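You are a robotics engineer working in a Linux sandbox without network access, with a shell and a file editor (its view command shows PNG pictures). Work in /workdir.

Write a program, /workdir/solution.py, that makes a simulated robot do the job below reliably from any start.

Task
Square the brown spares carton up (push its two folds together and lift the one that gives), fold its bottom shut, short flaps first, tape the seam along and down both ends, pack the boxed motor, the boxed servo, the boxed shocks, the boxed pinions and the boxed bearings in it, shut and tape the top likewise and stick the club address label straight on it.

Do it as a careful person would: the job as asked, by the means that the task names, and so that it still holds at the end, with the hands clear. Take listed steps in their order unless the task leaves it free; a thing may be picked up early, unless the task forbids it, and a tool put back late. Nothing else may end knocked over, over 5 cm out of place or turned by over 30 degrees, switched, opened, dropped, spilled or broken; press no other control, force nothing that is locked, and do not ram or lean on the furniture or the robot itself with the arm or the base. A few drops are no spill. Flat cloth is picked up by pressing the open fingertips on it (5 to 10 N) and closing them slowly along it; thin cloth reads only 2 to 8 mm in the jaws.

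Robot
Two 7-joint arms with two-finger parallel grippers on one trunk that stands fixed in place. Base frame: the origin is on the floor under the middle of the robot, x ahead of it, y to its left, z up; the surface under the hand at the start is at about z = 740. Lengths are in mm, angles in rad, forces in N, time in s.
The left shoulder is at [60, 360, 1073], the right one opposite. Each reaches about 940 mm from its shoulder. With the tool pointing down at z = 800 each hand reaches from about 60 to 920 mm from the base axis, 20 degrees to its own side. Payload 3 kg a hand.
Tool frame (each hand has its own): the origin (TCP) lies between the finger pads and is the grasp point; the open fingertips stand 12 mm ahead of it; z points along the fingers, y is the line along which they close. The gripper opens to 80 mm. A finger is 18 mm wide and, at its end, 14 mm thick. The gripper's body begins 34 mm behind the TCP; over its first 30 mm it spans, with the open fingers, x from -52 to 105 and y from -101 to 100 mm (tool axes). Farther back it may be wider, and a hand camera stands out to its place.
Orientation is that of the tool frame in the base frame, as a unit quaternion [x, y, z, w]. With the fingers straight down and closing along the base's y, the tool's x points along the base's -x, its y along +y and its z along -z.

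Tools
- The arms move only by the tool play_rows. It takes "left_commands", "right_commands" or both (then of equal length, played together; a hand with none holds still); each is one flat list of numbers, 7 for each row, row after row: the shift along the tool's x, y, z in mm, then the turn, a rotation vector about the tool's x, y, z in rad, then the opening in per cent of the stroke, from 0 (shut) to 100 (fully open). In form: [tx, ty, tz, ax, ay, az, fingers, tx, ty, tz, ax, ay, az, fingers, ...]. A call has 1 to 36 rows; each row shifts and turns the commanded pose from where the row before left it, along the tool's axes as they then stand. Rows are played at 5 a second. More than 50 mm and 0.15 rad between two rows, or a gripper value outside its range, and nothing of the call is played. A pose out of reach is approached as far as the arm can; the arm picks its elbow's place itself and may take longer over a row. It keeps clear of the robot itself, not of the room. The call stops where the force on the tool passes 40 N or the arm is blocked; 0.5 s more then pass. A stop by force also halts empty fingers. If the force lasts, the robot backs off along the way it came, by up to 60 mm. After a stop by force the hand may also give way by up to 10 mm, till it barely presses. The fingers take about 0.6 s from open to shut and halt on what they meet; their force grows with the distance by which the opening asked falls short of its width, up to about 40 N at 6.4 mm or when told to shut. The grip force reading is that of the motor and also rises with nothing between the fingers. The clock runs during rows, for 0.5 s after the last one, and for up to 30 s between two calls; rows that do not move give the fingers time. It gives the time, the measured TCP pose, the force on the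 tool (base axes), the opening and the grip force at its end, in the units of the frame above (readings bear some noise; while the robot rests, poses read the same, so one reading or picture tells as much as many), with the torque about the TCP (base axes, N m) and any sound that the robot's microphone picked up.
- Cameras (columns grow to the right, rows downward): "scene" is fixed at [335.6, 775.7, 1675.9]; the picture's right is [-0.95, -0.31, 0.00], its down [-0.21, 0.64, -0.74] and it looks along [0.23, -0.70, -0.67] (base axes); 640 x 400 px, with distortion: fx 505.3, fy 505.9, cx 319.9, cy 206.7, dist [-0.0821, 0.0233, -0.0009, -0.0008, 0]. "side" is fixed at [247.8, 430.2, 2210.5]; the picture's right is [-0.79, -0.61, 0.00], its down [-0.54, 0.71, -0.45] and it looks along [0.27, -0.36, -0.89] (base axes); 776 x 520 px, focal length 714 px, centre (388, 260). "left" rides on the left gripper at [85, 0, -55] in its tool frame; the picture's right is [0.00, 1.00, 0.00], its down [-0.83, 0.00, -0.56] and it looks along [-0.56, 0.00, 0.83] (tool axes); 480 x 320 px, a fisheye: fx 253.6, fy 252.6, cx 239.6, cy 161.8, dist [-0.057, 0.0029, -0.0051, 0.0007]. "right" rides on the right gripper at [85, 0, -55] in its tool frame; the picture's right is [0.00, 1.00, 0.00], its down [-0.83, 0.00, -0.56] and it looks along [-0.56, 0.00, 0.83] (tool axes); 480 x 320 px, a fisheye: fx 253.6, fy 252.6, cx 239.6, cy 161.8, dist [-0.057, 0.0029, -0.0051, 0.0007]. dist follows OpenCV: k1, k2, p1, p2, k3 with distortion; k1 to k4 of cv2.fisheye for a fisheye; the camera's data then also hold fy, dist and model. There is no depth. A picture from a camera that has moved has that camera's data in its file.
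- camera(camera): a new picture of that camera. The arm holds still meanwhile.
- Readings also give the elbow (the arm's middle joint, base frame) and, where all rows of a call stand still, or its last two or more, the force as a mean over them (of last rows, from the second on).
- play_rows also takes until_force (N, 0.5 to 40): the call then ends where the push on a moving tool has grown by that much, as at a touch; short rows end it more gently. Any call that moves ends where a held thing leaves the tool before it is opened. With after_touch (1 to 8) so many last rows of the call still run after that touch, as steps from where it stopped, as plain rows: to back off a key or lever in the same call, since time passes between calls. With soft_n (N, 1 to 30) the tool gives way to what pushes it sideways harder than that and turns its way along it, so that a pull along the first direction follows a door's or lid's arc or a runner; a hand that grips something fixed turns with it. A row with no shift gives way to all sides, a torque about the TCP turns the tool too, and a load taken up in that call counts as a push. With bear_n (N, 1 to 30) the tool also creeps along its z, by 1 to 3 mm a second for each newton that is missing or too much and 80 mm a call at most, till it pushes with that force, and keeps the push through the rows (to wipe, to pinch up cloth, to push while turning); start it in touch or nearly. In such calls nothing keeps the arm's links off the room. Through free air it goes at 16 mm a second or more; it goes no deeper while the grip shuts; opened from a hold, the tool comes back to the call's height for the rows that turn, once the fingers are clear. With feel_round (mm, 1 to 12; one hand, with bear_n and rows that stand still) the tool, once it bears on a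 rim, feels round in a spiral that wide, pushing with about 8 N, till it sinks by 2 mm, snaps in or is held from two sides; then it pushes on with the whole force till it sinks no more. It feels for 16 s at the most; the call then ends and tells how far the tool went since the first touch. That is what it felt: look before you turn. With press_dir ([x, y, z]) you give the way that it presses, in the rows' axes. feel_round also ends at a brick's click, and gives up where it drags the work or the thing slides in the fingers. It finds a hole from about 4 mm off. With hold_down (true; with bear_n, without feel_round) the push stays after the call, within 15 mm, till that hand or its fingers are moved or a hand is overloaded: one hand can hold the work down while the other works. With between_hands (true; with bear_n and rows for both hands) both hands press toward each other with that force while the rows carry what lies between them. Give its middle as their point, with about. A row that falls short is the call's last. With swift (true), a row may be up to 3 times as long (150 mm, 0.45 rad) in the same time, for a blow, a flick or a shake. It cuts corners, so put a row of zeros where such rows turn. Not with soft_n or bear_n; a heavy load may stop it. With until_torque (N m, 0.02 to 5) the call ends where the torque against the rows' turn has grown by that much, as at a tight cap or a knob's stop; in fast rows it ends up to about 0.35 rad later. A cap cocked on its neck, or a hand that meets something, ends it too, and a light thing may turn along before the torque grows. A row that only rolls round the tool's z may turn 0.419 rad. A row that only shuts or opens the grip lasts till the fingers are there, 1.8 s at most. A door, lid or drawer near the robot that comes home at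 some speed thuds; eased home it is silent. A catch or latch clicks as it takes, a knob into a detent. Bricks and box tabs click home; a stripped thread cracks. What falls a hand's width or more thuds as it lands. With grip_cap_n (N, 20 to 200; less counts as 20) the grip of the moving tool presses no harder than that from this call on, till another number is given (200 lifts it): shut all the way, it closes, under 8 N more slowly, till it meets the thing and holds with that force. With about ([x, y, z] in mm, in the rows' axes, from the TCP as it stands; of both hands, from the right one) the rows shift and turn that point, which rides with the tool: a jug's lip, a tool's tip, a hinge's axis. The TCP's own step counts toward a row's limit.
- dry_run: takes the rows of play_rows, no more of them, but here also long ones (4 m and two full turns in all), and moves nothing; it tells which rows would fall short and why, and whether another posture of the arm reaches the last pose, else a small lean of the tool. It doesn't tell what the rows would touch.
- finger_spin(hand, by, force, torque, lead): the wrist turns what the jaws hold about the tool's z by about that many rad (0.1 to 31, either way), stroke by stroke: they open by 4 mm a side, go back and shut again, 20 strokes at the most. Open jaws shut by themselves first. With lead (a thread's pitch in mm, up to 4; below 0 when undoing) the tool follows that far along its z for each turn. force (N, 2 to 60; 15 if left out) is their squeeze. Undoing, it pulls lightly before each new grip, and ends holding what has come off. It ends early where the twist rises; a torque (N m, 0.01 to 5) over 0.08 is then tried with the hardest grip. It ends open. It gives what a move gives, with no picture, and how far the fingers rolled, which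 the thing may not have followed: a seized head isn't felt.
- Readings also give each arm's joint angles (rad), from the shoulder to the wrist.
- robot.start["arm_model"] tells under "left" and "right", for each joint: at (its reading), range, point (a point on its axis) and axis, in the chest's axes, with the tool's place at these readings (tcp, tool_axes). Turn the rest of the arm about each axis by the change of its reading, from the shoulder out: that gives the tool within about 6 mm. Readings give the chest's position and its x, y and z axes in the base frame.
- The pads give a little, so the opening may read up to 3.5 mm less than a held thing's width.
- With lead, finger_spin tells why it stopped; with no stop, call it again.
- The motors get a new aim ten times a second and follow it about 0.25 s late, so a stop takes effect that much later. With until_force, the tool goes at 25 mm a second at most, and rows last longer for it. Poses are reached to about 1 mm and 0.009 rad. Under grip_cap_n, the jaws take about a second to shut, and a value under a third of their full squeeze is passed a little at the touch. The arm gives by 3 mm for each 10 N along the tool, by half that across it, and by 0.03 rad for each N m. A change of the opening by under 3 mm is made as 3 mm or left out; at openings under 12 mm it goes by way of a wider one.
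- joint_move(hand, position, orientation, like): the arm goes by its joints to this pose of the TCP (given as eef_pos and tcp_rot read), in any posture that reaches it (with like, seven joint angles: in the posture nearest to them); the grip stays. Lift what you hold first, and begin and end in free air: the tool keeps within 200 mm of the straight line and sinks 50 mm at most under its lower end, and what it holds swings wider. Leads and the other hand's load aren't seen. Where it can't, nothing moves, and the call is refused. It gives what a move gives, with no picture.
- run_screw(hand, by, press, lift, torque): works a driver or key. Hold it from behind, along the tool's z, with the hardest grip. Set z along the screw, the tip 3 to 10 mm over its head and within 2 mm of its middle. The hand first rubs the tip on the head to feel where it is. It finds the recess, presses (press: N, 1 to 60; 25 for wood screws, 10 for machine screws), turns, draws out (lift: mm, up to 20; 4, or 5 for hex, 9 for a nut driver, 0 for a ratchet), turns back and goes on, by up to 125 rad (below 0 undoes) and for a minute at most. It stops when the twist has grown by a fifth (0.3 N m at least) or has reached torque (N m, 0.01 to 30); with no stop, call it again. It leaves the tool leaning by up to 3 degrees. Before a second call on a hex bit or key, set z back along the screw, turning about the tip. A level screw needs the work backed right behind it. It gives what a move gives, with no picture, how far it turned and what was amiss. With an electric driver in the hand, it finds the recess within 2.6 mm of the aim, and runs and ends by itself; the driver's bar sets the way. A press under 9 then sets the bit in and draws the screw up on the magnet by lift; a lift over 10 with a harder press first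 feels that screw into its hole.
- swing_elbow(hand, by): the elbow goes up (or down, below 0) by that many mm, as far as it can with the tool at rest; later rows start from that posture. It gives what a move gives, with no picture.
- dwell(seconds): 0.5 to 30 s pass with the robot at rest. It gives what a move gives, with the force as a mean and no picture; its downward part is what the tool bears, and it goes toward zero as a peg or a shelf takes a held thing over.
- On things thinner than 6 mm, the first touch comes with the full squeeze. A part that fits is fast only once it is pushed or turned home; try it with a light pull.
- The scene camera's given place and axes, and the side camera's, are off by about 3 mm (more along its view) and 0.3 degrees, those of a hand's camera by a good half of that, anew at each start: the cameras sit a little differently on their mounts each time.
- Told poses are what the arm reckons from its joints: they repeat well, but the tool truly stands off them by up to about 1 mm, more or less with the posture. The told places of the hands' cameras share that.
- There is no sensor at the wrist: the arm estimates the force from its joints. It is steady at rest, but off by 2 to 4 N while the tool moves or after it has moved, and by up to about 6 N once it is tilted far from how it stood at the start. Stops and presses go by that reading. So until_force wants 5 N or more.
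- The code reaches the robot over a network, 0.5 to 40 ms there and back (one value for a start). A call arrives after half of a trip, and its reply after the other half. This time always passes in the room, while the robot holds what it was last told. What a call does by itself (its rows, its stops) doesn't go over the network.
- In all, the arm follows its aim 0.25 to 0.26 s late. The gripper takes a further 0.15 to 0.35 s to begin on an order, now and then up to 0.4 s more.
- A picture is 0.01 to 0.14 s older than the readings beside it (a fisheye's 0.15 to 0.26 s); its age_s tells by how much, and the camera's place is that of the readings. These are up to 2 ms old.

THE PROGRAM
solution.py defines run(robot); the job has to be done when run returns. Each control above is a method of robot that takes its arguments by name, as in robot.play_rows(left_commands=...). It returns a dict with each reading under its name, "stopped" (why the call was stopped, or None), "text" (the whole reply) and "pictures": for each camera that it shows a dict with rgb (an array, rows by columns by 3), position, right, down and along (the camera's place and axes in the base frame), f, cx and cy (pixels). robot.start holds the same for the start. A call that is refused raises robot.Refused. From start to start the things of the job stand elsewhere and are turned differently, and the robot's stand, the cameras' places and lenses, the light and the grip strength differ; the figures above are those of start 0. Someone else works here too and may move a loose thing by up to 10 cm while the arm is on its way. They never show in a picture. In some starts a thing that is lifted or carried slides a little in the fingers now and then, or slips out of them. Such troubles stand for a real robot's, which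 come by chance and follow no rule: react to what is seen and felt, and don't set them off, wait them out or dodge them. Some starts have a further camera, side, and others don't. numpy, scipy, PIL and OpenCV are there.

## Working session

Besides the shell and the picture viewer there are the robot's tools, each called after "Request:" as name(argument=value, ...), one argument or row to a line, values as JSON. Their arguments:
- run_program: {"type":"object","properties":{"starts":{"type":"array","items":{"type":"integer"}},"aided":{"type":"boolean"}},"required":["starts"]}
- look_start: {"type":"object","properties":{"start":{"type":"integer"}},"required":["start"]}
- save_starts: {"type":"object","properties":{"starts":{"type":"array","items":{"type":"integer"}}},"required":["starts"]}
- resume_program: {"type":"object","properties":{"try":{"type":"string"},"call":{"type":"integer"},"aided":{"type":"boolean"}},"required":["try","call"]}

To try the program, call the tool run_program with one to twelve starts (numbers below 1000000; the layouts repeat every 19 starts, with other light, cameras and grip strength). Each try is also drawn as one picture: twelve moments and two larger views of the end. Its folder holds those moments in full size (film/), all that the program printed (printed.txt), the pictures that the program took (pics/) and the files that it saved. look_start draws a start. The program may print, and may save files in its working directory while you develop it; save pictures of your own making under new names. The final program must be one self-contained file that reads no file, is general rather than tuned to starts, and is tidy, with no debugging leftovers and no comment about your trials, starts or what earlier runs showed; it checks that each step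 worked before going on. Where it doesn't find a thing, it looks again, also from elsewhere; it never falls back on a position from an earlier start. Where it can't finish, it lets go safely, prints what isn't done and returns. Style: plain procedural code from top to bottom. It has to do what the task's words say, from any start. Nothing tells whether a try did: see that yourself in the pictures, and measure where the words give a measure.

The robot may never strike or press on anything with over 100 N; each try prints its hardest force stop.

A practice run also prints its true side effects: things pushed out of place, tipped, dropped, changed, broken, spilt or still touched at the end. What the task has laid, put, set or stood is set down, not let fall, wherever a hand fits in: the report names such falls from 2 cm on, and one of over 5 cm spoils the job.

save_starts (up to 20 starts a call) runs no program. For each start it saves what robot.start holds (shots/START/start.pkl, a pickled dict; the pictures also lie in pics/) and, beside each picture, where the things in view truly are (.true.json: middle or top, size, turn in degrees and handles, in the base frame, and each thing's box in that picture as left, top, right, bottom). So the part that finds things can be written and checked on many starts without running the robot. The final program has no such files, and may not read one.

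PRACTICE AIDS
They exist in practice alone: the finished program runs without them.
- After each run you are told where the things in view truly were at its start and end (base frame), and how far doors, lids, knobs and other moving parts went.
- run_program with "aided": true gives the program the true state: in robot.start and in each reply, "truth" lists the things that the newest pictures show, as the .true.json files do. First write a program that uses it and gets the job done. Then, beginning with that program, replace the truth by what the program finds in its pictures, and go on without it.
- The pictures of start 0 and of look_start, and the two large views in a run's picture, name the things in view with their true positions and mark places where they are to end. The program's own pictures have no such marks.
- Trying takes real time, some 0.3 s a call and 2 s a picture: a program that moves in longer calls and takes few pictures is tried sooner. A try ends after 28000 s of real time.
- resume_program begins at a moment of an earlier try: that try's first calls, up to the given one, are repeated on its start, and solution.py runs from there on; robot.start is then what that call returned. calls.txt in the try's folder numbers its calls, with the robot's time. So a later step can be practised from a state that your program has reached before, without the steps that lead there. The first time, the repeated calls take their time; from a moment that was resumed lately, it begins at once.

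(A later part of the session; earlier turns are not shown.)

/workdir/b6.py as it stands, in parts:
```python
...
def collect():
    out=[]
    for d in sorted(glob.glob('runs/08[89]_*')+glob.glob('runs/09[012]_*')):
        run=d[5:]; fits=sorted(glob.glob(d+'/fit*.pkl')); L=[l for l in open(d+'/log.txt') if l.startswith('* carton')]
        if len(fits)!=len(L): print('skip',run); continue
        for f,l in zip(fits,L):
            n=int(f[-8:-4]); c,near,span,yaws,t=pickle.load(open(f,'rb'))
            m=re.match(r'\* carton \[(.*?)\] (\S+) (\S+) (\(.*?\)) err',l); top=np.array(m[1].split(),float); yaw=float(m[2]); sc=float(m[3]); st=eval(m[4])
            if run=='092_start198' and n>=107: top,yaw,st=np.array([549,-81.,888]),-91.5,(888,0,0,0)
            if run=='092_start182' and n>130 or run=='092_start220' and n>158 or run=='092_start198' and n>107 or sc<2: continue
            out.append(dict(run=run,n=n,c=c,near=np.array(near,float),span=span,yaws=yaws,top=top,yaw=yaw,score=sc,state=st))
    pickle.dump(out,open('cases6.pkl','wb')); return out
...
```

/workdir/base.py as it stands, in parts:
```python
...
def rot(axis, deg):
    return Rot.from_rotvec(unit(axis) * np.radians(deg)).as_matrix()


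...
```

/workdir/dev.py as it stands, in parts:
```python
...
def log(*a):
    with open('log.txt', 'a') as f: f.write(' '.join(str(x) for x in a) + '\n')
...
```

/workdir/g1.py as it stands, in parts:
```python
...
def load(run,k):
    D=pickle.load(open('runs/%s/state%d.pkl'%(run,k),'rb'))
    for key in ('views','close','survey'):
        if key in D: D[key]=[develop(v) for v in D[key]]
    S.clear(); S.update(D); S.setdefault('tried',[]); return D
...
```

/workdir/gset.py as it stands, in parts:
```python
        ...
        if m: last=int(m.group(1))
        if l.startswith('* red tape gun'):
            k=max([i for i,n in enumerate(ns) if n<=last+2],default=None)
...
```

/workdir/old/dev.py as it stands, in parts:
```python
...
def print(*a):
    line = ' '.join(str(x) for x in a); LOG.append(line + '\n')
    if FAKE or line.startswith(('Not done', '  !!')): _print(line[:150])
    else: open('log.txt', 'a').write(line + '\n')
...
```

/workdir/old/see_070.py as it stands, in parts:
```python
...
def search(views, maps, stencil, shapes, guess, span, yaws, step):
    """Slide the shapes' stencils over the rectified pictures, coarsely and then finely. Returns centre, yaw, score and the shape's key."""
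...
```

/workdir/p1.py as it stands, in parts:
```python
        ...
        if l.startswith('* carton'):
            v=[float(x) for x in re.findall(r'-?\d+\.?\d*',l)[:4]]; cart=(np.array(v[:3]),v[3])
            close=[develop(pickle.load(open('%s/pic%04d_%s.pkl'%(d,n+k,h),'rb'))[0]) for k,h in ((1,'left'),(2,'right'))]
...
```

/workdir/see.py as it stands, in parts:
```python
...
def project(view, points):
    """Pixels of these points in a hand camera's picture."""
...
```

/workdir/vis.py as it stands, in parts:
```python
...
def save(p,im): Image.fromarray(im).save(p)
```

```bash
cd /workdir && cat see.py
```

```text
# Seeing

def project(view, points):
    """Pixels of these points in a hand camera's picture."""
    q = (points - np.array(view['position'])) @ np.transpose([view['right'], view['down'], view['along']])
    r = np.maximum(np.hypot(q[..., 0], q[..., 1]), 1e-9)
    angle = np.arctan2(r, q[..., 2])
    scale = angle * np.polyval([*view['dist'][::-1], 1], np.minimum(angle, 1.3) ** 2) / r
    return np.stack([view['cx'] + view['f'] * scale * q[..., 0], view['cy'] + view['fy'] * scale * q[..., 1]], -1).astype(np.float32)


def sample(view, layer, points):
    """A layer of the picture at an array of points with two axes; 0 where the camera does not see them."""
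    pixels = project(view, points)
    return cv2.remap(view[layer], pixels[..., 0], pixels[..., 1], cv2.INTER_LINEAR)


def ramp(value, low, high):
    return np.clip((value - low) / (high - low), 0, 1).astype(np.float32)


def develop(picture):
    """Add layers that tell how surely each pixel is of a colour, with the light's cast judged from the wooden table."""
    view = dict(picture)
    rgb = cv2.GaussianBlur(picture['rgb'].astype(np.float32) + 2, (0, 0), 0.6)
    rows, columns = np.indices(rgb.shape[:2])
    aside = abs(columns - view['cx'])
    seen = (np.hypot(aside, rows - view['cy']) < 240) & ~((rows > 222) & (aside > 78) & (aside < rows - 80)) & (rows < 305 - aside / 9)
    hue, sat, value = cv2.split(cv2.cvtColor(rgb, cv2.COLOR_RGB2HSV))
    wood = seen & (hue > 18) & (hue < 60) & (sat > 0.18) & (value > 50)
    if wood.mean() > 0.05:
        rgb *= np.float32([1.18, 1, 0.755] / np.median(rgb[wood] / rgb[wood][:, 1:2], axis=0))
    hue, sat, value = cv2.split(cv2.cvtColor(rgb, cv2.COLOR_RGB2HSV))
    tint = lambda low, high, least: ramp(abs(wrap(hue - (low + high) / 2)) - (high - low) / 2, 2, -2) * ramp(sat, least - 0.04, least + 0.04)
    layers = dict(red=tint(-15, 17, 0.15), orange=tint(17, 29.5, 0.33), yellow=tint(42, 62, 0.4), green=tint(85, 180, 0.12),
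                  blue=tint(195, 245, 0.2), tape=tint(22, 56, 0.57), white=ramp(sat, 0.18, 0.1) * ramp(value, 60, 90), seen=np.ones_like(hue))
    layers['wood'] = tint(27, 50, 0.12) * ramp(sat, 0.6, 0.5) * ramp(value, 20, 35)
    layers['thing'] = 1 - layers['wood']
    _, patches, sizes, _ = cv2.connectedComponentsWithStats(np.uint8(seen & (layers['wood'] > 0.5)), connectivity=4)
    layers['table'] = layers['wood'] * np.float32(sizes[patches, 4] > 2000)
    bright = value / cv2.dilate(cv2.blur(value * layers['white'] + 1, (9, 9)), np.ones((41, 41)))
    layers['paper'] = cv2.morphologyEx(layers['white'] * ramp(bright, 0.55, 0.75), cv2.MORPH_CLOSE, np.ones((7, 7)))
    layers['vivid'] = layers['thing'] * ramp(sat, 0.35, 0.45) * ramp(value, 40, 60)
    layers['dark'] = layers['thing'] * ramp(bright, 0.7, 0.5)
    for name, layer in layers.items():
        view[name] = layer * seen
    view['light'] = np.log(rgb + 10)
    return view


def photos(*hands):
    wait(0.5)
    return [develop(S['robot'].camera(camera=hand)['pictures'][hand]) for hand in hands]


def plane(centre, half, step, yaw=0):
    """A square grid of points on a level plane, its columns counting along that heading."""
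    line = np.arange(-round(half / step), round(half / step) + 1) * step
    return centre + line[None, :, None] * heading(yaw) + line[:, None, None] * heading(yaw + 90)


def fit_solid(view, colours, parts, guess, span, yaws, others=0.6):
    """Fit the silhouette of convex parts to the pixels of these colours, coarsely and then finely. Returns centre, yaw and score."""
    centre, step = np.array(guess, float), 2.0
    size = abs(np.vstack(parts)[:, :2]).max() * 1.3 + 15
    for _ in range(3):
        fits, middle = [], round(size / step)
        for yaw in yaws:
            R, grid = rot(Z, yaw), plane(centre, size + span, step, yaw)
            eye, inside = (view['position'] - centre) @ R, np.zeros((2 * middle + 1,) * 2, np.uint8)
            for part in parts:
                cells = (eye + (part - eye) * eye[2] / (eye[2] - part[:, 2:]))[:, :2] / step + middle
                cv2.fillConvexPoly(inside, cv2.convexHull(np.int32(np.round(16 * cells))), 1, shift=4)
            ring = (cv2.distanceTransform(1 - inside, cv2.DIST_L2, 3) < 9 / step) - inside
            layer = np.clip(sum(sample(view, colour, grid) for colour in colours), others * sample(view, 'thing', grid), 1)
            table = cv2.matchTemplate(layer, np.float32((inside - ring.astype(float)) / inside.sum()), cv2.TM_CCORR)
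            _, score, _, place = cv2.minMaxLoc(table)
            fits.append((centre + R[:, :2] @ (np.array(place) - (len(table) - 1) / 2) * step, yaw, score))
        centre, yaw, score = max(fits, key=lambda fit: fit[2])
        yaws = yaw + np.linspace(-1, 1, 7) * (yaws[1] - yaws[0])
        span, step = 3 * step + 0.1 * span, max(step / 2, size / 150)
    return centre, yaw, score


def block(xs, ys, zs):
    return np.array([[x, y, z] for x in xs for y in ys for z in zs], float)


BOXES = {'motor': ('red', 42, 62, 40), 'servo': ('blue', 44, 56, 26), 'shocks': ('green', 36, 66, 22),
         'pinions': ('yellow', 40, 44, 20), 'bearings': ('orange', 32, 40, 24)}
HANDLE = block((-152, -22), (-28, -6), (-15, 11))
HUB_UP, PLATE_UP, ON_EDGE = np.eye(3), rot(X, 180), rot(Y, -21) @ rot(X, -90)


def share(view, layer, centre, yaw, across, along):
    """How much of a level rectangle is of this colour."""
    return sample(view, layer, centre + plane(0 * Z, 0.5, 0.04) * [across, along, 0] @ rot(Z, yaw).T).mean()


def peaks(likely, grid, count):
    for _ in range(count):
        _, top, _, place = cv2.minMaxLoc(likely)
        if top > 1e-3:
            yield grid[place[1], place[0]]
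        cv2.circle(likely, place, 18, 0, -1)


def find_box(views, name, *known):
    """The middle of a box's top, the heading of its short side and the score. At a new place, it must show its colour and table all round."""
    colour, across, along, height = BOXES[name]
    grid, fits = plane(known[0], 170, 3.0) if known else plane(np.array([600, 80, TABLE + height]), 600, 3.0), [(None, 0, 0)]
    for view in views:
        local = lambda layer, cells: cv2.blur(sample(view, layer, grid), (cells, cells))
        for guess in [*known, *peaks(local(colour, 17) * local('white', 7) * local('wood', 41), grid, 3)]:
            top, yaw, score = fit_solid(view, (colour, 'white'), [block((-across / 2, across / 2), (-along / 2, along / 2), (0, -height))],
                                        guess, 24, np.arange(0, 180, 7.5))
            score *= min(1, share(view, 'white', top, yaw, across, along) / 0.1) * share(view, 'seen', top, yaw, across + 20, along + 20) ** 2
            if not known or norm(top - known[0]) > 8:
                sides = [(top + (size / 2 + 9) * heading(yaw + 90 * k), yaw + 90 * k) for k, size in enumerate((across, along) * 2)]
                alone = min(max(share(view, 'wood', spot - down * Z, way, 4, 24) for down in (0, height)) for spot, way in sides)
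                score *= min(1, share(view, colour, top, yaw, across, along) / 0.1) * min(1, 0.65 + 0.45 * alone)
            fits.append((top, yaw, score))
    return max(fits, key=lambda fit: fit[2])


def disc(radius, *heights):
    """Points round the axis of the gun's roll."""
    return np.array([[38 + radius * cos(t), 8.5 + radius * sin(t), z] for t in range(0, 360, 15) for z in heights])


def gun_likeness(view, centre, R):
    """How much of the gun's handle and roll shows in the right colours."""
    sight = unit((view['position'] - centre) @ R)
    on = lambda layer, points: sample(view, layer, (centre + points @ R.T)[None])[0]
    face = [on('red', disc(22, 22)), on('tape', disc(46, 22))] if sight[2] > 0 else on('white', disc(12, -29))
    areas = [*np.maximum(0, (disc(1, 0) - disc(0, 0)) @ sight), 13.5 * abs(sight[2])]
    roll = np.average([*on('tape', disc(54, 0)), np.mean(face)], weights=areas)
    return roll * on('red', block(range(-140, -40, 10), (-17,), (-2,))).mean()


def find_gun(views):
    """The tape gun by its red handle and the roll beyond: its middle, its heading, the score and how it lies."""
    grid, fits = plane(np.array([600, -280, 780]), 360, 3.0), [(None, 0, 0, HUB_UP)]
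    for view in views:
        local = lambda layer, cells: cv2.blur(sample(view, layer, grid), (cells, cells))
        for guess in peaks(local('red', 7) * local('wood', 21), grid, 5):
            handle, along, score = fit_solid(view, ('red',), [block((-65, 65), (-11, 11), (0, -26))], guess, 70, np.arange(0, 180, 7.5), 0)
            for yaw, lie in product((along, along - 180) if score > 0.3 else (), (HUB_UP, PLATE_UP, ON_EDGE)):
                centre = handle + rot(Z, yaw) @ [84, 18 * lie[2, 2], -11]
                sure = score * min(1, share(view, 'tape', centre + 38 * heading(yaw) + 25 * Z, yaw, 100, 100) / 0.1)
                if lie is ON_EDGE:
                    parts = [HANDLE @ lie.T, disc(54, -26, 22) @ lie.T]
                    centre, yaw, sure = fit_solid(view, ('red', 'tape'), parts, centre + 20 * Z, 40, yaw + np.arange(-24, 25, 6.0))
                elif lie is HUB_UP and sure > 0.25:
                    centre = fit_solid(view, ('red',), [HANDLE, disc(37, 22)], centre, 12, yaw + np.array([0, 1]))[0]
                fits.append((centre, wrap(yaw), sure * gun_likeness(view, centre, rot(Z, yaw) @ lie), lie))
    return max(fits, key=lambda fit: fit[2])


def find_label(views, near=(850, 130), span=220):
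    """The label, with its dark feeder behind and beside it: its middle, the heading of its long side and the score."""
    grid, fits = plane(np.array([*near[:2], 815]), span + 70, 3.0), [(None, 0, 0)]
    for view in views:
        local = lambda layer, cells: cv2.blur(sample(view, layer, grid), (cells, cells))
        for guess in peaks(local('paper', 23) * local('dark', 47) * local('wood', 71), grid, 4):
            top, yaw, score = fit_solid(view, ('paper',), [block((-57, 57), (-38, 38), (0,))], guess, 40, np.arange(-60, 61, 6.0), 0)
            feeder = [share(view, 'dark', top + rot(Z, yaw) @ [x, y, 0], yaw, *size)
                      for x, y, size in ((74, 0, (18, 100)), (20, 52, (100, 12)), (20, -52, (100, 12)))]
            fits.append((top, yaw, score * min(feeder)))
    return max(fits, key=lambda fit: fit[2])


# The carton's state is the height of its top or rim, the angles of its long and short upper flaps (90 is shut), and its skew.

FLAT, TUBE, ON_FLAPS, UPRIGHT = 750, 888, 912, 843
TUCKED, TAPED = 88, 90
FLAP = 70
CELL, WAYS = 1.5, 8


def states(top, longs=(0,), shorts=(0,), skews=(0,)):
    return [(top, long, short, skew) for long in longs for short in shorts for skew in skews]


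def carton_panels(top, long, short, skew):
    """The carton as flat panels, each a corner and two sides."""
    ring = np.array([[x + y * sin(skew), y, 0] for x, y in ((-102, -72), (102, -72), (102, 72), (-102, 72))])
    sides = list(zip(ring, np.roll(ring, -1, 0) - ring))
    if top == FLAT:
        panels = [((x, y, -2), (run, 0, 5), 70 * Y) for x, run in ((-170, 137), (170, -197)) for y in (-121, 51)]
        panels += [((-170, -51, -2), 340 * X, 102 * Y)]
    elif top == TUBE:
        panels = [(corner[[0, 2, 1]] + [0, y, -72], side[[0, 2, 1]], run * Y) for corner, side in sides for y, run in ((-121, 70), (-51, 102), (51, 70))]
    else:
        panels = [((-104, -24, 3), 208 * X, 48 * Y)] * (long == TAPED)
        for (corner, side), angle, sunk in zip(sides, (long, short) * 2, (0, 4) * 2):
            flap = (FLAP + sunk / 2) * (Z * cos(angle) + np.cross(Z, unit(side)) * sin(angle))
            panels += [(corner - sunk * Z, side, (TABLE + sunk - top) * Z), (corner - sunk * Z, side, flap)]
    return np.array(panels, float) + [top * Z, 0 * Z, 0 * Z]


def seen_edges(panels, eye):
    """Points along the panels' edges that no panel hides from the eye, and the edges' directions there."""
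    edges = [edge for corner, u, v in panels for edge in ((corner, u), (corner + v, u), (corner, v), (corner + u, v))]
    marks = [(start + side * share, unit(side)) for start, side in edges for share in np.arange(4.5, norm(side), 9) / norm(side)]
    points, ways = np.transpose(marks, (1, 0, 2))
    shows = np.ones(len(points), bool)
    for corner, u, v in panels:
        frame = np.linalg.inv([u, v, unit(np.cross(u, v))])
        p, e = (points - corner) @ frame, (eye - corner) @ frame
        hit = p + (e - p) * p[:, 2:] / (p[:, 2:] - e[2] + 1e-9)
        shows &= ~((p[:, 2] * np.sign(e[2]) < -2.5) & (abs(hit[:, :2] - 0.5) < 0.505).all(1))
    return points[shows], ways[shows]


def edge_maps(view, origin):
    """For each direction, how much more surely than round about a straight edge runs through each cell of a level grid."""
    grid = plane(origin, 390, CELL)
    light = cv2.GaussianBlur(sample(view, 'light', grid), (0, 0), 0.6)
    seen = cv2.erode(np.float32(sample(view, 'seen', grid) > 0.99), np.ones((7, 7)))[..., None]
    dx, dy = [seen * cv2.Sobel(light, -1, order, 1 - order) / (8 * CELL) for order in (1, 0)]
    (v, u), maps = np.mgrid[-5:6, -5:6], []
    for angle in np.arange(WAYS) * 180 / WAYS:
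        line = np.float32(np.clip(1 - abs(v * cos(angle) - u * sin(angle)), 0, 1) * (np.hypot(u, v) <= 5))
        strength = (cv2.filter2D(np.float32(dy * cos(angle) - dx * sin(angle)), -1, line / line.sum()) ** 2).sum(2)
        sure = cv2.GaussianBlur(strength / (strength + 0.025 ** 2), (0, 0), 1.0)
        maps.append(sure - cv2.blur(sure, (17, 17)) - 0.05 * seen[..., 0])
    return np.array(maps)


def edge_scores(view, maps, origin, panels, shifts):
    """How well the panels' edges lie on those of the picture, for a table of shifts along y and x.

    Edges that coincide count once, and the camera may be a few mm off its told place.
    """
    eye = np.array(view['position'])
    points, ways = seen_edges(panels, eye)
    scale = (eye[2] - origin[2]) / (eye[2] - points[:, 2:])
    places = (eye - origin + (points - eye) * scale)[:, :2]
    ways = ways + (points - eye) * ways[:, 2:] / (eye[2] - points[:, 2:])
    way = np.round(np.arctan2(ways[:, 1], ways[:, 0]) / np.pi * WAYS).astype(int) % WAYS
    crowd = (np.clip(1 - cdist(places, places) / 12, 0, 1) * (way == way[:, None])).sum(1)
    cells = np.round((places[..., None] + scale[..., None] * shifts) / CELL).astype(int) + maps.shape[1] // 2
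    cells = np.clip(cells, 0, maps.shape[1] - 1)
    table = np.tensordot(np.float32(1 / crowd), maps[way[:, None, None], cells[:, 1, :, None], cells[:, 0, None, :]], 1)
    off = np.arange(-6, 6.1, shifts[1] - shifts[0]) ** 2
    return grey_dilation(table, structure=-0.12 * (off + off[:, None]))


def fit_carton(views, candidates, near, span, yaws):
    """The middle of the carton's top, its yaw, the score and its state, refined from the likeliest of these states."""
    origin = np.array([*near[:2], np.mean([state[0] for state in candidates])])
    maps = [edge_maps(view, origin) for view in views]

    def best(options, yaws, centre, span, step, doubt=0):
        shifts, fits = np.arange(-span, span + step / 2, step), []
        for state in options:
            for yaw in yaws:
                panels = carton_panels(*state) @ rot(Z, yaw).T + [centre * [1, 1, 0], 0 * Z, 0 * Z]
                table = np.mean([edge_scores(*pair, origin, panels, shifts) for pair in zip(views, maps)], axis=0)
                _, score, _, (i, j) = cv2.minMaxLoc(table - doubt * np.hypot(shifts, shifts[:, None]))
                fits.append((np.array([centre[0] + shifts[i], centre[1] + shifts[j], state[0]]), yaw, score, state))
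        return max(fits, key=lambda fit: fit[2])

    def refined(top, yaw, _, state):
        for k, step in ((3, 2), (1, 5), (2, 5)) * 2:
            top, yaw, score, state = best([state], yaw + np.arange(-3, 3.1, 0.5), top, 5, 0.5)
            if state[0] != FLAT and state[k] < TUCKED and (k == 3 or state[0] != TUBE):
                top, yaw, score, state = best([(*state[:k], state[k] + step * n, *state[k + 1:]) for n in range(-3, 4)], [yaw], top, 4, 1)
        return top, yaw, score, state

    rough = sorted([best([state], yaws, origin, span, 3, 0.04 * (span < 200)) for state in candidates], key=lambda fit: -fit[2])
    return max([refined(*fit) for fit in rough[:3]], key=lambda fit: fit[2])
```

```bash
cd /workdir; python3 - <<'E'
import pickle,glob,re,numpy as np
seen={}
for f in sorted(glob.glob('runs/0*_start*/state1*.pkl')+glob.glob('runs/0*_start*/state7.pkl'))[::-1]:
    st=int(re.search(r'start(\d+)',f).group(1)); L=st%19
    if L in seen: continue
    try: D=pickle.load(open(f,'rb'))
    except Exception as e: continue
    T=D.get('T',{})
    b=[(n,t) for n,t in T.items() if 'bottle' in n and 'centre' in t]
    if b and 'home' in D:
        seen[L]=1
        print(L,f,np.round(D['home']),[ (n.split()[0],np.round(np.array(t['centre'])-D['home'])[:2].tolist()) for n,t in b])
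E
```

```text
(no output)
```

```bash
cd /workdir && cat g1.py; cat > h1.py <<'E'
import pickle,glob,re,numpy as np,cv2
exec(open('base.py').read()+open('see.py').read()+open('steps.py').read())
from PIL import Image
out={}
for d in sorted(glob.glob('runs/09[0-9]_start*'))[::-1]:
    st=int(re.search(r'start(\d+)',d).group(1)); L=st%19
    if L in out: continue
    try: lines=open(d+'/log.txt').read().split('\n')
    except: continue
    k=[i for i,l in enumerate(lines) if l.startswith('== 6')]
    if not k: continue
    for i in range(k[0],len(lines)):
        if lines[i].startswith('* red tape gun'):
            n=int(lines[i-1].split()[0])+1
            m=re.findall(r'-?\d+\.?\d*',lines[i]); c=np.array([float(m[0]),float(m[1]),767]); yaw=float(m[2])
            f=glob.glob(d+'/pic%04d_right.pkl'%n)
            if f: out[L]=(f[0],c,yaw,st)
            break
W=Image.new('RGB',(300*5,250*4))
for j,L in enumerate(sorted(out)):
    f,c,yaw,st=out[L]; v=pickle.load(open(f,'rb'))[0]; im=v['rgb'].copy()
    for sh,col in ((0,(255,0,0)),(38,(0,255,0))):
        q=c+sh*Y+np.array([[-190,-120,68],[-50,-120,68]])@rot(Z,yaw).T
        px=project(v,np.linspace(q[0],q[1],8)); cv2.polylines(im,[np.int32(px)],False,col,1)
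    cv2.putText(im,'%d (%d)'%(L,st),(150,240),0,0.6,(255,255,255),2)
    W.paste(Image.fromarray(im[:250,:300]),(300*(j%5),250*(j//5)))
W.save('v/a.png')
E
python3 h1.py
```

```text
import pickle,glob,sys
exec(open('base.py').read()+open('see.py').read()+open('steps.py').read()+open('plan.py').read())
def load(run,k):
    D=pickle.load(open('runs/%s/state%d.pkl'%(run,k),'rb'))
    for key in ('views','close','survey'):
        if key in D: D[key]=[develop(v) for v in D[key]]
    S.clear(); S.update(D); S.setdefault('tried',[]); return D
if __name__=='__main__':
  for run in sorted(glob.glob('runs/07[04]_*')):
    run=run[5:]; load(run,1); S['tried']=[]
    out=[]
    for name,(top,yaw) in S['boxes'].items():
        S['solids']=S['fixtures']; g=grips(name,top,yaw,*TO_PARK)
        S['solids']=S['fixtures']+open_carton(S['work'],0); e=easiest(name,top,yaw,*TO_PACK)
        if not g or g[0][0]>0.65: out.append('%s %s park %.1f %s tilt %d pack %.1f'%(name,np.round(top[:2]),g[0][0],g[0][1],np.degrees(np.arccos(-g[0][2][1][2,2])),e) if g else name+' none')
    print(run,int(run.split('start')[1])%19,'|'.join(out))
```

View /workdir/v/a.png

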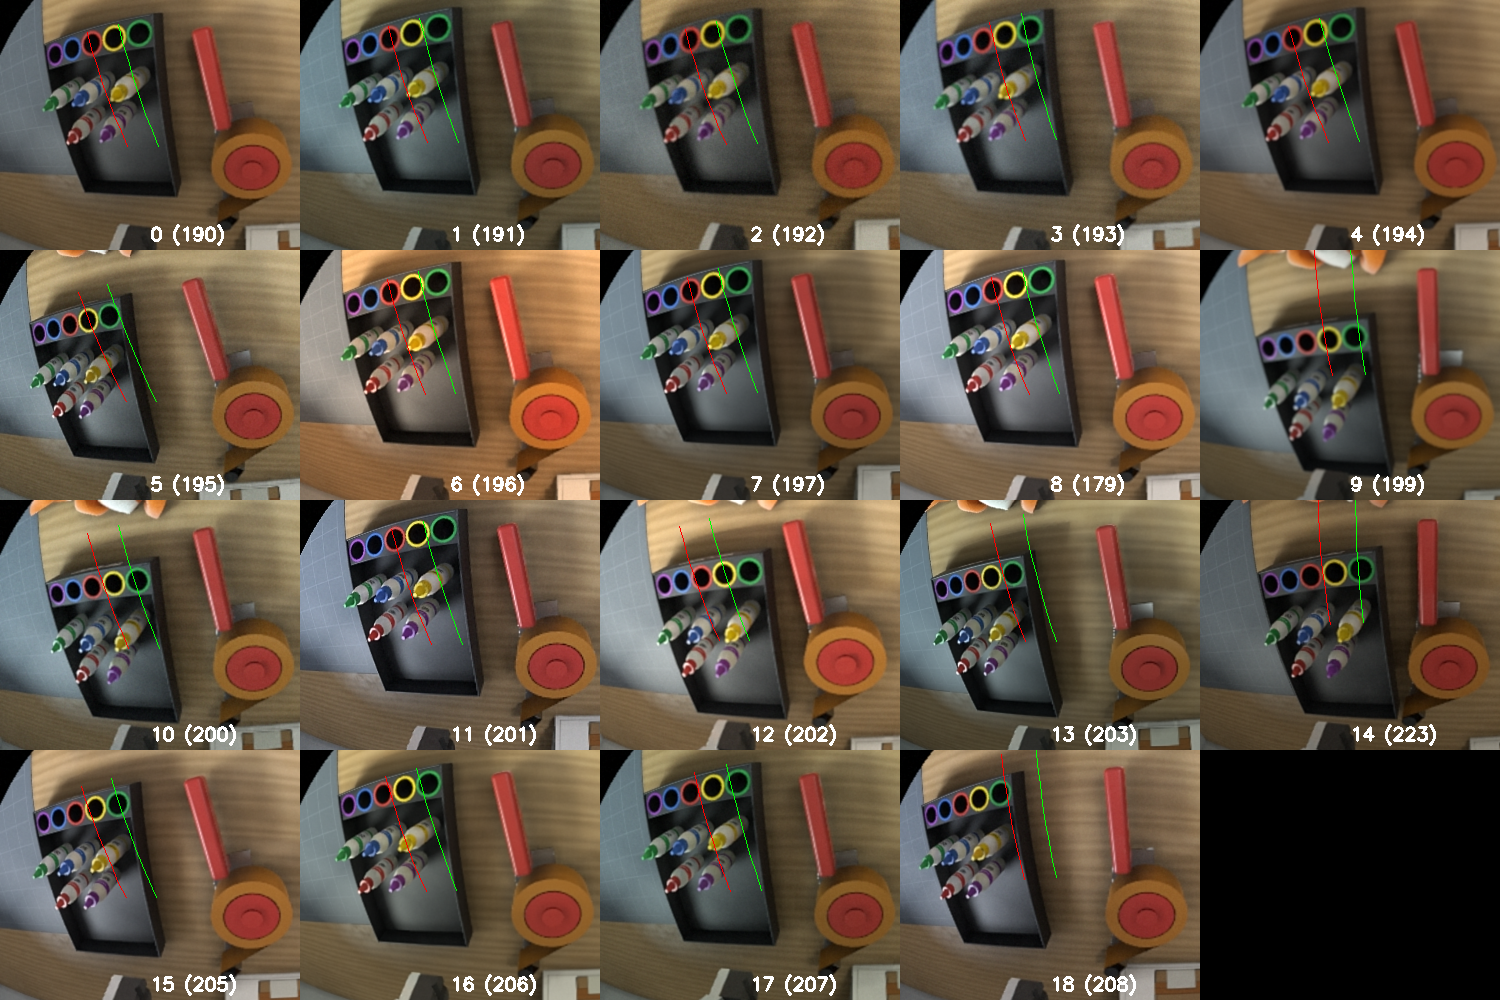

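```bash
cd /workdir && grep -n -B14 -A26 'put_gun:8.*!!' runs/099_start205/log.txt | cut -c1-260 | head -90; echo ======; grep -n -B10 -A22 'square_up:21.*!!' runs/099_start207/log.txt | cut -c1-300 | head -60
```

```text
253- 247 rips:3 L-1,-1,24 w60.2 R-6,2,-6 w22.1  
254- 248 rips:3 L-1,-1,24 w60.2 R-6,1,-6 w22.1  heard: rip
255- 249 tape:35 L-1,-1,24 w60.2 R2,2,-7 w22.1  
256- 250 tape:36 L-1,-1,23 w60.2 R2,0,-8 w22.1  
257- 251 tape:37 L0,-1,24 w60.2 R1,1,-6 w22.1  heard: snap
258- 252 tape:38 L-1,-2,24 w60.2 R2,2,-8 w22.1  
259- 253 tape:39 L1,-2,0 w60.2 R2,2,-9 w22.1  
260- 254 tape:40 L0,-2,0 w60.2 R2,1,-8 w22.1  
261- 255 put_gun:3 L0,-1,0 w60.2 R2,3,-9 w22.1  
262- 256 gun_has_slid:2 L0,-1,0 w60.2 R2,3,-9 w22.1  
263- 258 put_gun:6 L1,0,1 w60.2 R3,1,-8 w22.1  
264- 259 gun_has_slid:2 L1,-1,0 w60.2 R3,1,-8 w22.1  
265- 261 put_gun:6 L1,-1,1 w60.2 R3,1,-8 w22.1  
266- 262 put_gun:7 L2,-1,1 w60.2 R-1,3,-6 w21.8  
267: 263 put_gun:8 L2,0,2 w60.2 R-2,2,-1 w21.8  !! stopped in row 17 (right hand): the force on the tool passed its limit at 43 N (the readings are from after the stop); the commanded pose is now the measured one
268-* MISSED put_gun stopped in row 17 (right hand): the force on the tool passed its limit at 43 N (the readings are fro
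269- 264 retrace:4 L2,0,2 w60.2 R-3,3,-7 w22.4  
270- 265 draw_back:8 L2,0,0 w60.2 R0,4,-8 w22.4  
271- 266 lift_hands:3 L2,0,0 w60.2 R-1,2,-6 w22.1  
272- 267 put_gun:3 L2,0,0 w60.2 R-2,2,-6 w22.1  
273- 268 gun_has_slid:2 L2,0,0 w60.2 R-2,2,-6 w22.1  
274- 270 put_gun:6 L2,0,0 w60.2 R2,-1,-7 w22.1  
275- 271 gun_has_slid:2 L2,0,0 w60.2 R2,-1,-7 w22.1  
276- 273 put_gun:6 L2,0,0 w60.2 R2,-1,-7 w22.1  
277- 274 put_gun:7 L2,0,0 w60.2 R-1,2,-5 w22.1  
278: 275 put_gun:8 L2,0,1 w60.2 R-4,3,3 w21.8  !! stopped in row 17 (right hand): the force on the tool passed its limit at 42 N (the readings are from after the stop); the commanded pose is now the measured one
279- 276 retrace:4 L2,0,0 w60.2 R-2,3,-6 w22.1  
280- 277 draw_back:8 L3,0,1 w60.2 R-1,1,-6 w22.1  
281- 278 lift_hands:3 L3,-1,0 w60.2 R-1,3,-6 w22.1  
282- 279 put_gun:3 L3,-1,0 w60.2 R-2,3,-6 w22.1  
283- 280 gun_has_slid:2 L3,-1,0 w60.2 R-2,3,-6 w22.1  
284- 282 put_gun:6 L3,-1,0 w60.2 R3,1,-7 w22.1  
285- 283 gun_has_slid:2 L3,-1,0 w60.2 R4,1,-7 w22.1  
286- 285 put_gun:6 L3,-1,0 w60.2 R4,1,-7 w22.1  
287- 286 put_gun:7 L3,-1,0 w60.2 R-1,2,-5 w22.1  
288- 287 put_gun:8 L3,-1,0 w60.2 R-8,8,36 w22.1  
289- 288 put_gun:9 L3,-1,0 w60.2 R-2,4,-1 w44.0  
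290- 289 put_gun:10 L3,-1,0 w60.2 R-2,0,0 w44.0  
291- 290 put_gun:11 L3,-1,0 w60.2 R-3,1,-1 w44.0  
292- 291 lift_hands:3 L3,-1,0 w60.2 R-2,2,-3 w44.0  
293- 292 rest:6 L2,-1,1 w80.1 R-2,3,-1 w79.8  
294- 293 posture:3 L0,-1,2 w80.1 R-2,2,0 w79.8  
295- 294 f:1 L2,0,1 w80.1 R-1,1,-2 w79.8  
296- 295 photos_from:5 L2,0,1 w80.1 R-1,1,-2 w79.8  
297-* carton [548. -76. 912.] -0.5 33.4 (912, 90, 88, 0) err None 3.4s
298-* tape share [1.0, 1.0]
299- 298 rest:6 L2,0,2 w80.1 R0,3,0 w79.8  
300- 299 f:1 L1,-1,2 w80.1 R-2,3,0 w79.8  
301- 300 photos_from:5 L2,-2,1 w80.1 R-1,3,-1 w79.8  
302-* red tape gun [ 648. -368.] 13 0.87 [1] err None
303- 302 lift_hands:3 L1,-2,1 w80.1 R-1,3,-1 w79.8  
304- 303 rest:6 L1,-3,0 w80.1 R-2,1,0 w79.8  
======
116- 104 slide_flat:7 L-2,4,12 w20.8 R-5,1,16 w20.5  
117- 105 slide_flat:8 L4,0,11 w20.0 R-7,-6,15 w20.2  
118- 106 slide_flat:9 L1,0,0 w20.2 R-1,-2,-2 w20.5  
119- 107 lift_hands:3 L1,-2,-3 w20.2 R1,-2,-1 w20.5  
120- 108 f:1 L1,-1,-1 w79.9 R1,-2,-2 w79.9  
121- 109 photos_from:5 L2,-2,0 w79.9 R2,-1,-1 w79.9  
122-* carton [ 540. -185.  750.] -89.5 18.69 (750, 0, 0, 0) err None 0.9s
123- 112 rest:6 L1,-2,-1 w79.9 R1,-1,-3 w79.9  
124- 113 around:2 L1,0,-1 w48.1 R-1,-1,0 w47.8  
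125- 114 square_up:20 L1,-2,0 w48.1 R-1,-2,-2 w47.8  
126: 115 square_up:21 L2,2,4 w48.1 R1,-2,0 w47.8  !! stopped in row 5 (left hand): the force on the tool passed its limit at 40 N (the readings are from after the stop); the commanded pose is now the measured one
127-* MISSED square_up stopped in row 5 (left hand): the force on the tool passed its limit at 40 N (the readings are from 
128- 116 retrace:4 L2,1,-1 w48.1 R1,-2,-1 w47.8  
129- 117 draw_back:6 L2,1,-1 w48.1 R1,-2,-1 w47.8  
130- 118 draw_back:8 L0,0,0 w48.1 R0,-1,-3 w47.8  
131- 119 lift_hands:3 L-1,-2,-2 w48.1 R0,-1,-1 w47.8  
132- 120 rest:6 L2,-2,-1 w79.9 R0,-1,0 w79.9  
133- 121 f:1 L2,0,-2 w79.9 R1,-2,-1 w79.9  
134- 122 photos_from:5 L2,0,-1 w79.9 R1,-2,-1 w79.9  
135-* carton [ 540. -185.  750.] -89.0 19.12 (750, 0, 0, 0) err None 2.3s
136- 125 rest:6 L1,-1,-1 w79.9 R-1,0,1 w79.9  
137- 126 f:1 L1,-1,-1 w79.9 R1,0,0 w79.9  
138- 127 photos_from:5 L2,-2,-1 w79.9 R1,0,0 w79.9  
139-* carton [ 540. -184.  750.] -89.0 18.66 (750, 0, 0, 0) err None 1.0s
140- 130 rest:6 L2,-1,0 w79.9 R1,-1,-1 w79.9  
141- 131 around:2 L0,0,-2 w48.1 R0,-1,-2 w47.8  
142- 132 square_up:20 L0,-1,-1 w48.1 R-2,0,0 w47.8  
143- 133 square_up:21 L4,-1,0 w48.1 R0,-1,0 w47.8  
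144- 134 squeeze:3 L1,15,1 w48.1 R2,-20,-1 w47.8  
145- 135 <lambda>:0 L1,3,-1 w48.1 R1,-6,-1 w47.8  
146- 136 <lambda>:0 L1,-2,0 w48.1 R-4,-1,21 w47.8  
147- 137 square_up:30 L3,0,-3 w48.1 R-4,-1,21 w47.8  
148- 138 square_up:31 L2,1,-2 w48.1 R1,0,4 w48.1  
```

```bash
cd /workdir && sed -n '112,118p;132,134p' runs/099_start207/calls.txt | cut -c1-500; ls runs/099_start207 | head -40; grep -c 'square_up:21.*!!' runs/09*/log.txt runs/08*/log.txt | grep -v ':0'; grep -h 'square_up:21' runs/099*/log.txt | cut -c1-80; grep -h 'put_gun:8' runs/09*/log.txt | cut -c1-80 | awk '{print $5}' | tr '\n' ' '
```

```text
fit0009.pkl
fit0100.pkl
fit0111.pkl
fit0124.pkl
fit0129.pkl
fit0147.pkl
fit0161.pkl
fit0172.pkl
fit0183.pkl
fit0199.pkl
fit0211.pkl
fit0250.pkl
fit0326.pkl
fit0345.pkl
fit0357.pkl
fit0373.pkl
fit0393.pkl
fit0413.pkl
fit0433.pkl
fit0453.pkl
log.txt
pic0004_left.pkl
pic0005_right.pkl
pic0008_left.pkl
pic0009_right.pkl
pic0014_left.pkl
pic0029_left.pkl
pic0043_left.pkl
pic0057_left.pkl
pic0071_left.pkl
pic0085_left.pkl
pic0099_left.pkl
pic0100_right.pkl
pic0110_left.pkl
pic0111_right.pkl
pic0123_left.pkl
pic0124_right.pkl
pic0128_left.pkl
pic0129_right.pkl
pic0146_left.pkl
runs/099_start207/log.txt:1
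 107 square_up:21 L-3,1,2 w48.0 R3,1,2 w48.0  
 125 square_up:21 L0,-1,-1 w48.1 R0,1,1 w48.1  
 103 square_up:21 L0,-1,1 w48.0 R0,1,-1 w47.5  
 104 square_up:21 L0,-3,2 w48.0 R-1,-2,1 w48.0  
 114 square_up:21 L-2,0,1 w48.0 R0,2,1 w47.6  
 125 square_up:21 L0,0,1 w47.9 R0,0,-1 w47.9  
 118 square_up:21 L1,-1,-1 w48.1 R0,0,1 w48.1  
 166 square_up:21 L1,-2,-1 w48.1 R1,0,1 w48.1  
 118 square_up:21 L0,0,1 w47.9 R-1,4,-1 w47.9  
 105 square_up:21 L0,-1,0 w48.0 R0,1,0 w48.0  
 115 square_up:21 L2,2,4 w48.1 R1,-2,0 w47.8  !! stopped in row 5 (left hand): t
 133 square_up:21 L4,-1,0 w48.1 R0,-1,0 w47.8  
 126 square_up:21 L-1,-1,0 w48.0 R0,-2,0 w47.8  
R-1,0,-1 R0,0,0 R0,-2,1 R-4,-1,1 R-2,-1,6 R-2,-1,2 R-1,2,1 R1,0,1 R-2,1,0 R-1,1,0 R0,-1,-4 R-1,2,0 R-1,1,5 R0,-1,2 R-1,-1,0 R-1,3,0 R-2,1,1 R-1,2,-2 R1,1,-1 R0,2,-2 R0,0,2 R-2,0,2 R1,1,2 R0,1,0 R0,-2,-2 R1,-1,-4 R-3,1,2 R-2,0,1 R1,2,1 R0,1,2 R-1,0,2 R0,-1,1 R0,2,3 R0,-2,-1 R-1,0,0 R1,-1,-2 R0,0,-1 R1,0,0 R0,0,2 R1,-2,1 R1,-2,0 R2,0,-1 R2,2,3 R3,0,0 R-3,0,4 R-4,1,6 R-1,1,4 R-1,2,2 R0,0,-3 R1,-1,-4 R0,-1,-1 R0,1,4 R-1,-1,2 R1,2,0 R0,-1,-2 R-1,-1,2 R0,-1,-2 R-1,1,-1 R0,0,-1 R0,-1,1 R-2,1,0 R-2,2,2 R-1,1,-2 R-1,0,1 R-2,0,0 R-2,0,1 R2,1,0 R0,-1,5 R0,1,-3 R1,0,-2 R-1,1,-1 R1,-1,1 R-1,-1,0 R1,3,-2 R1,0,2 R-1,0,-2 R-1,1,-2 R-1,0,-3 R-2,-1,2 R-2,2,-1 R-4,3,3 R-8,8,36 R-1,3,-4 R-1,2,-1 R0,2,0 R-4,1,8 R-1,-3,0 R0,-1,-1 R1,0,-1 sed: can't read runs/099_start207/calls.txt: No such file or directory
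```

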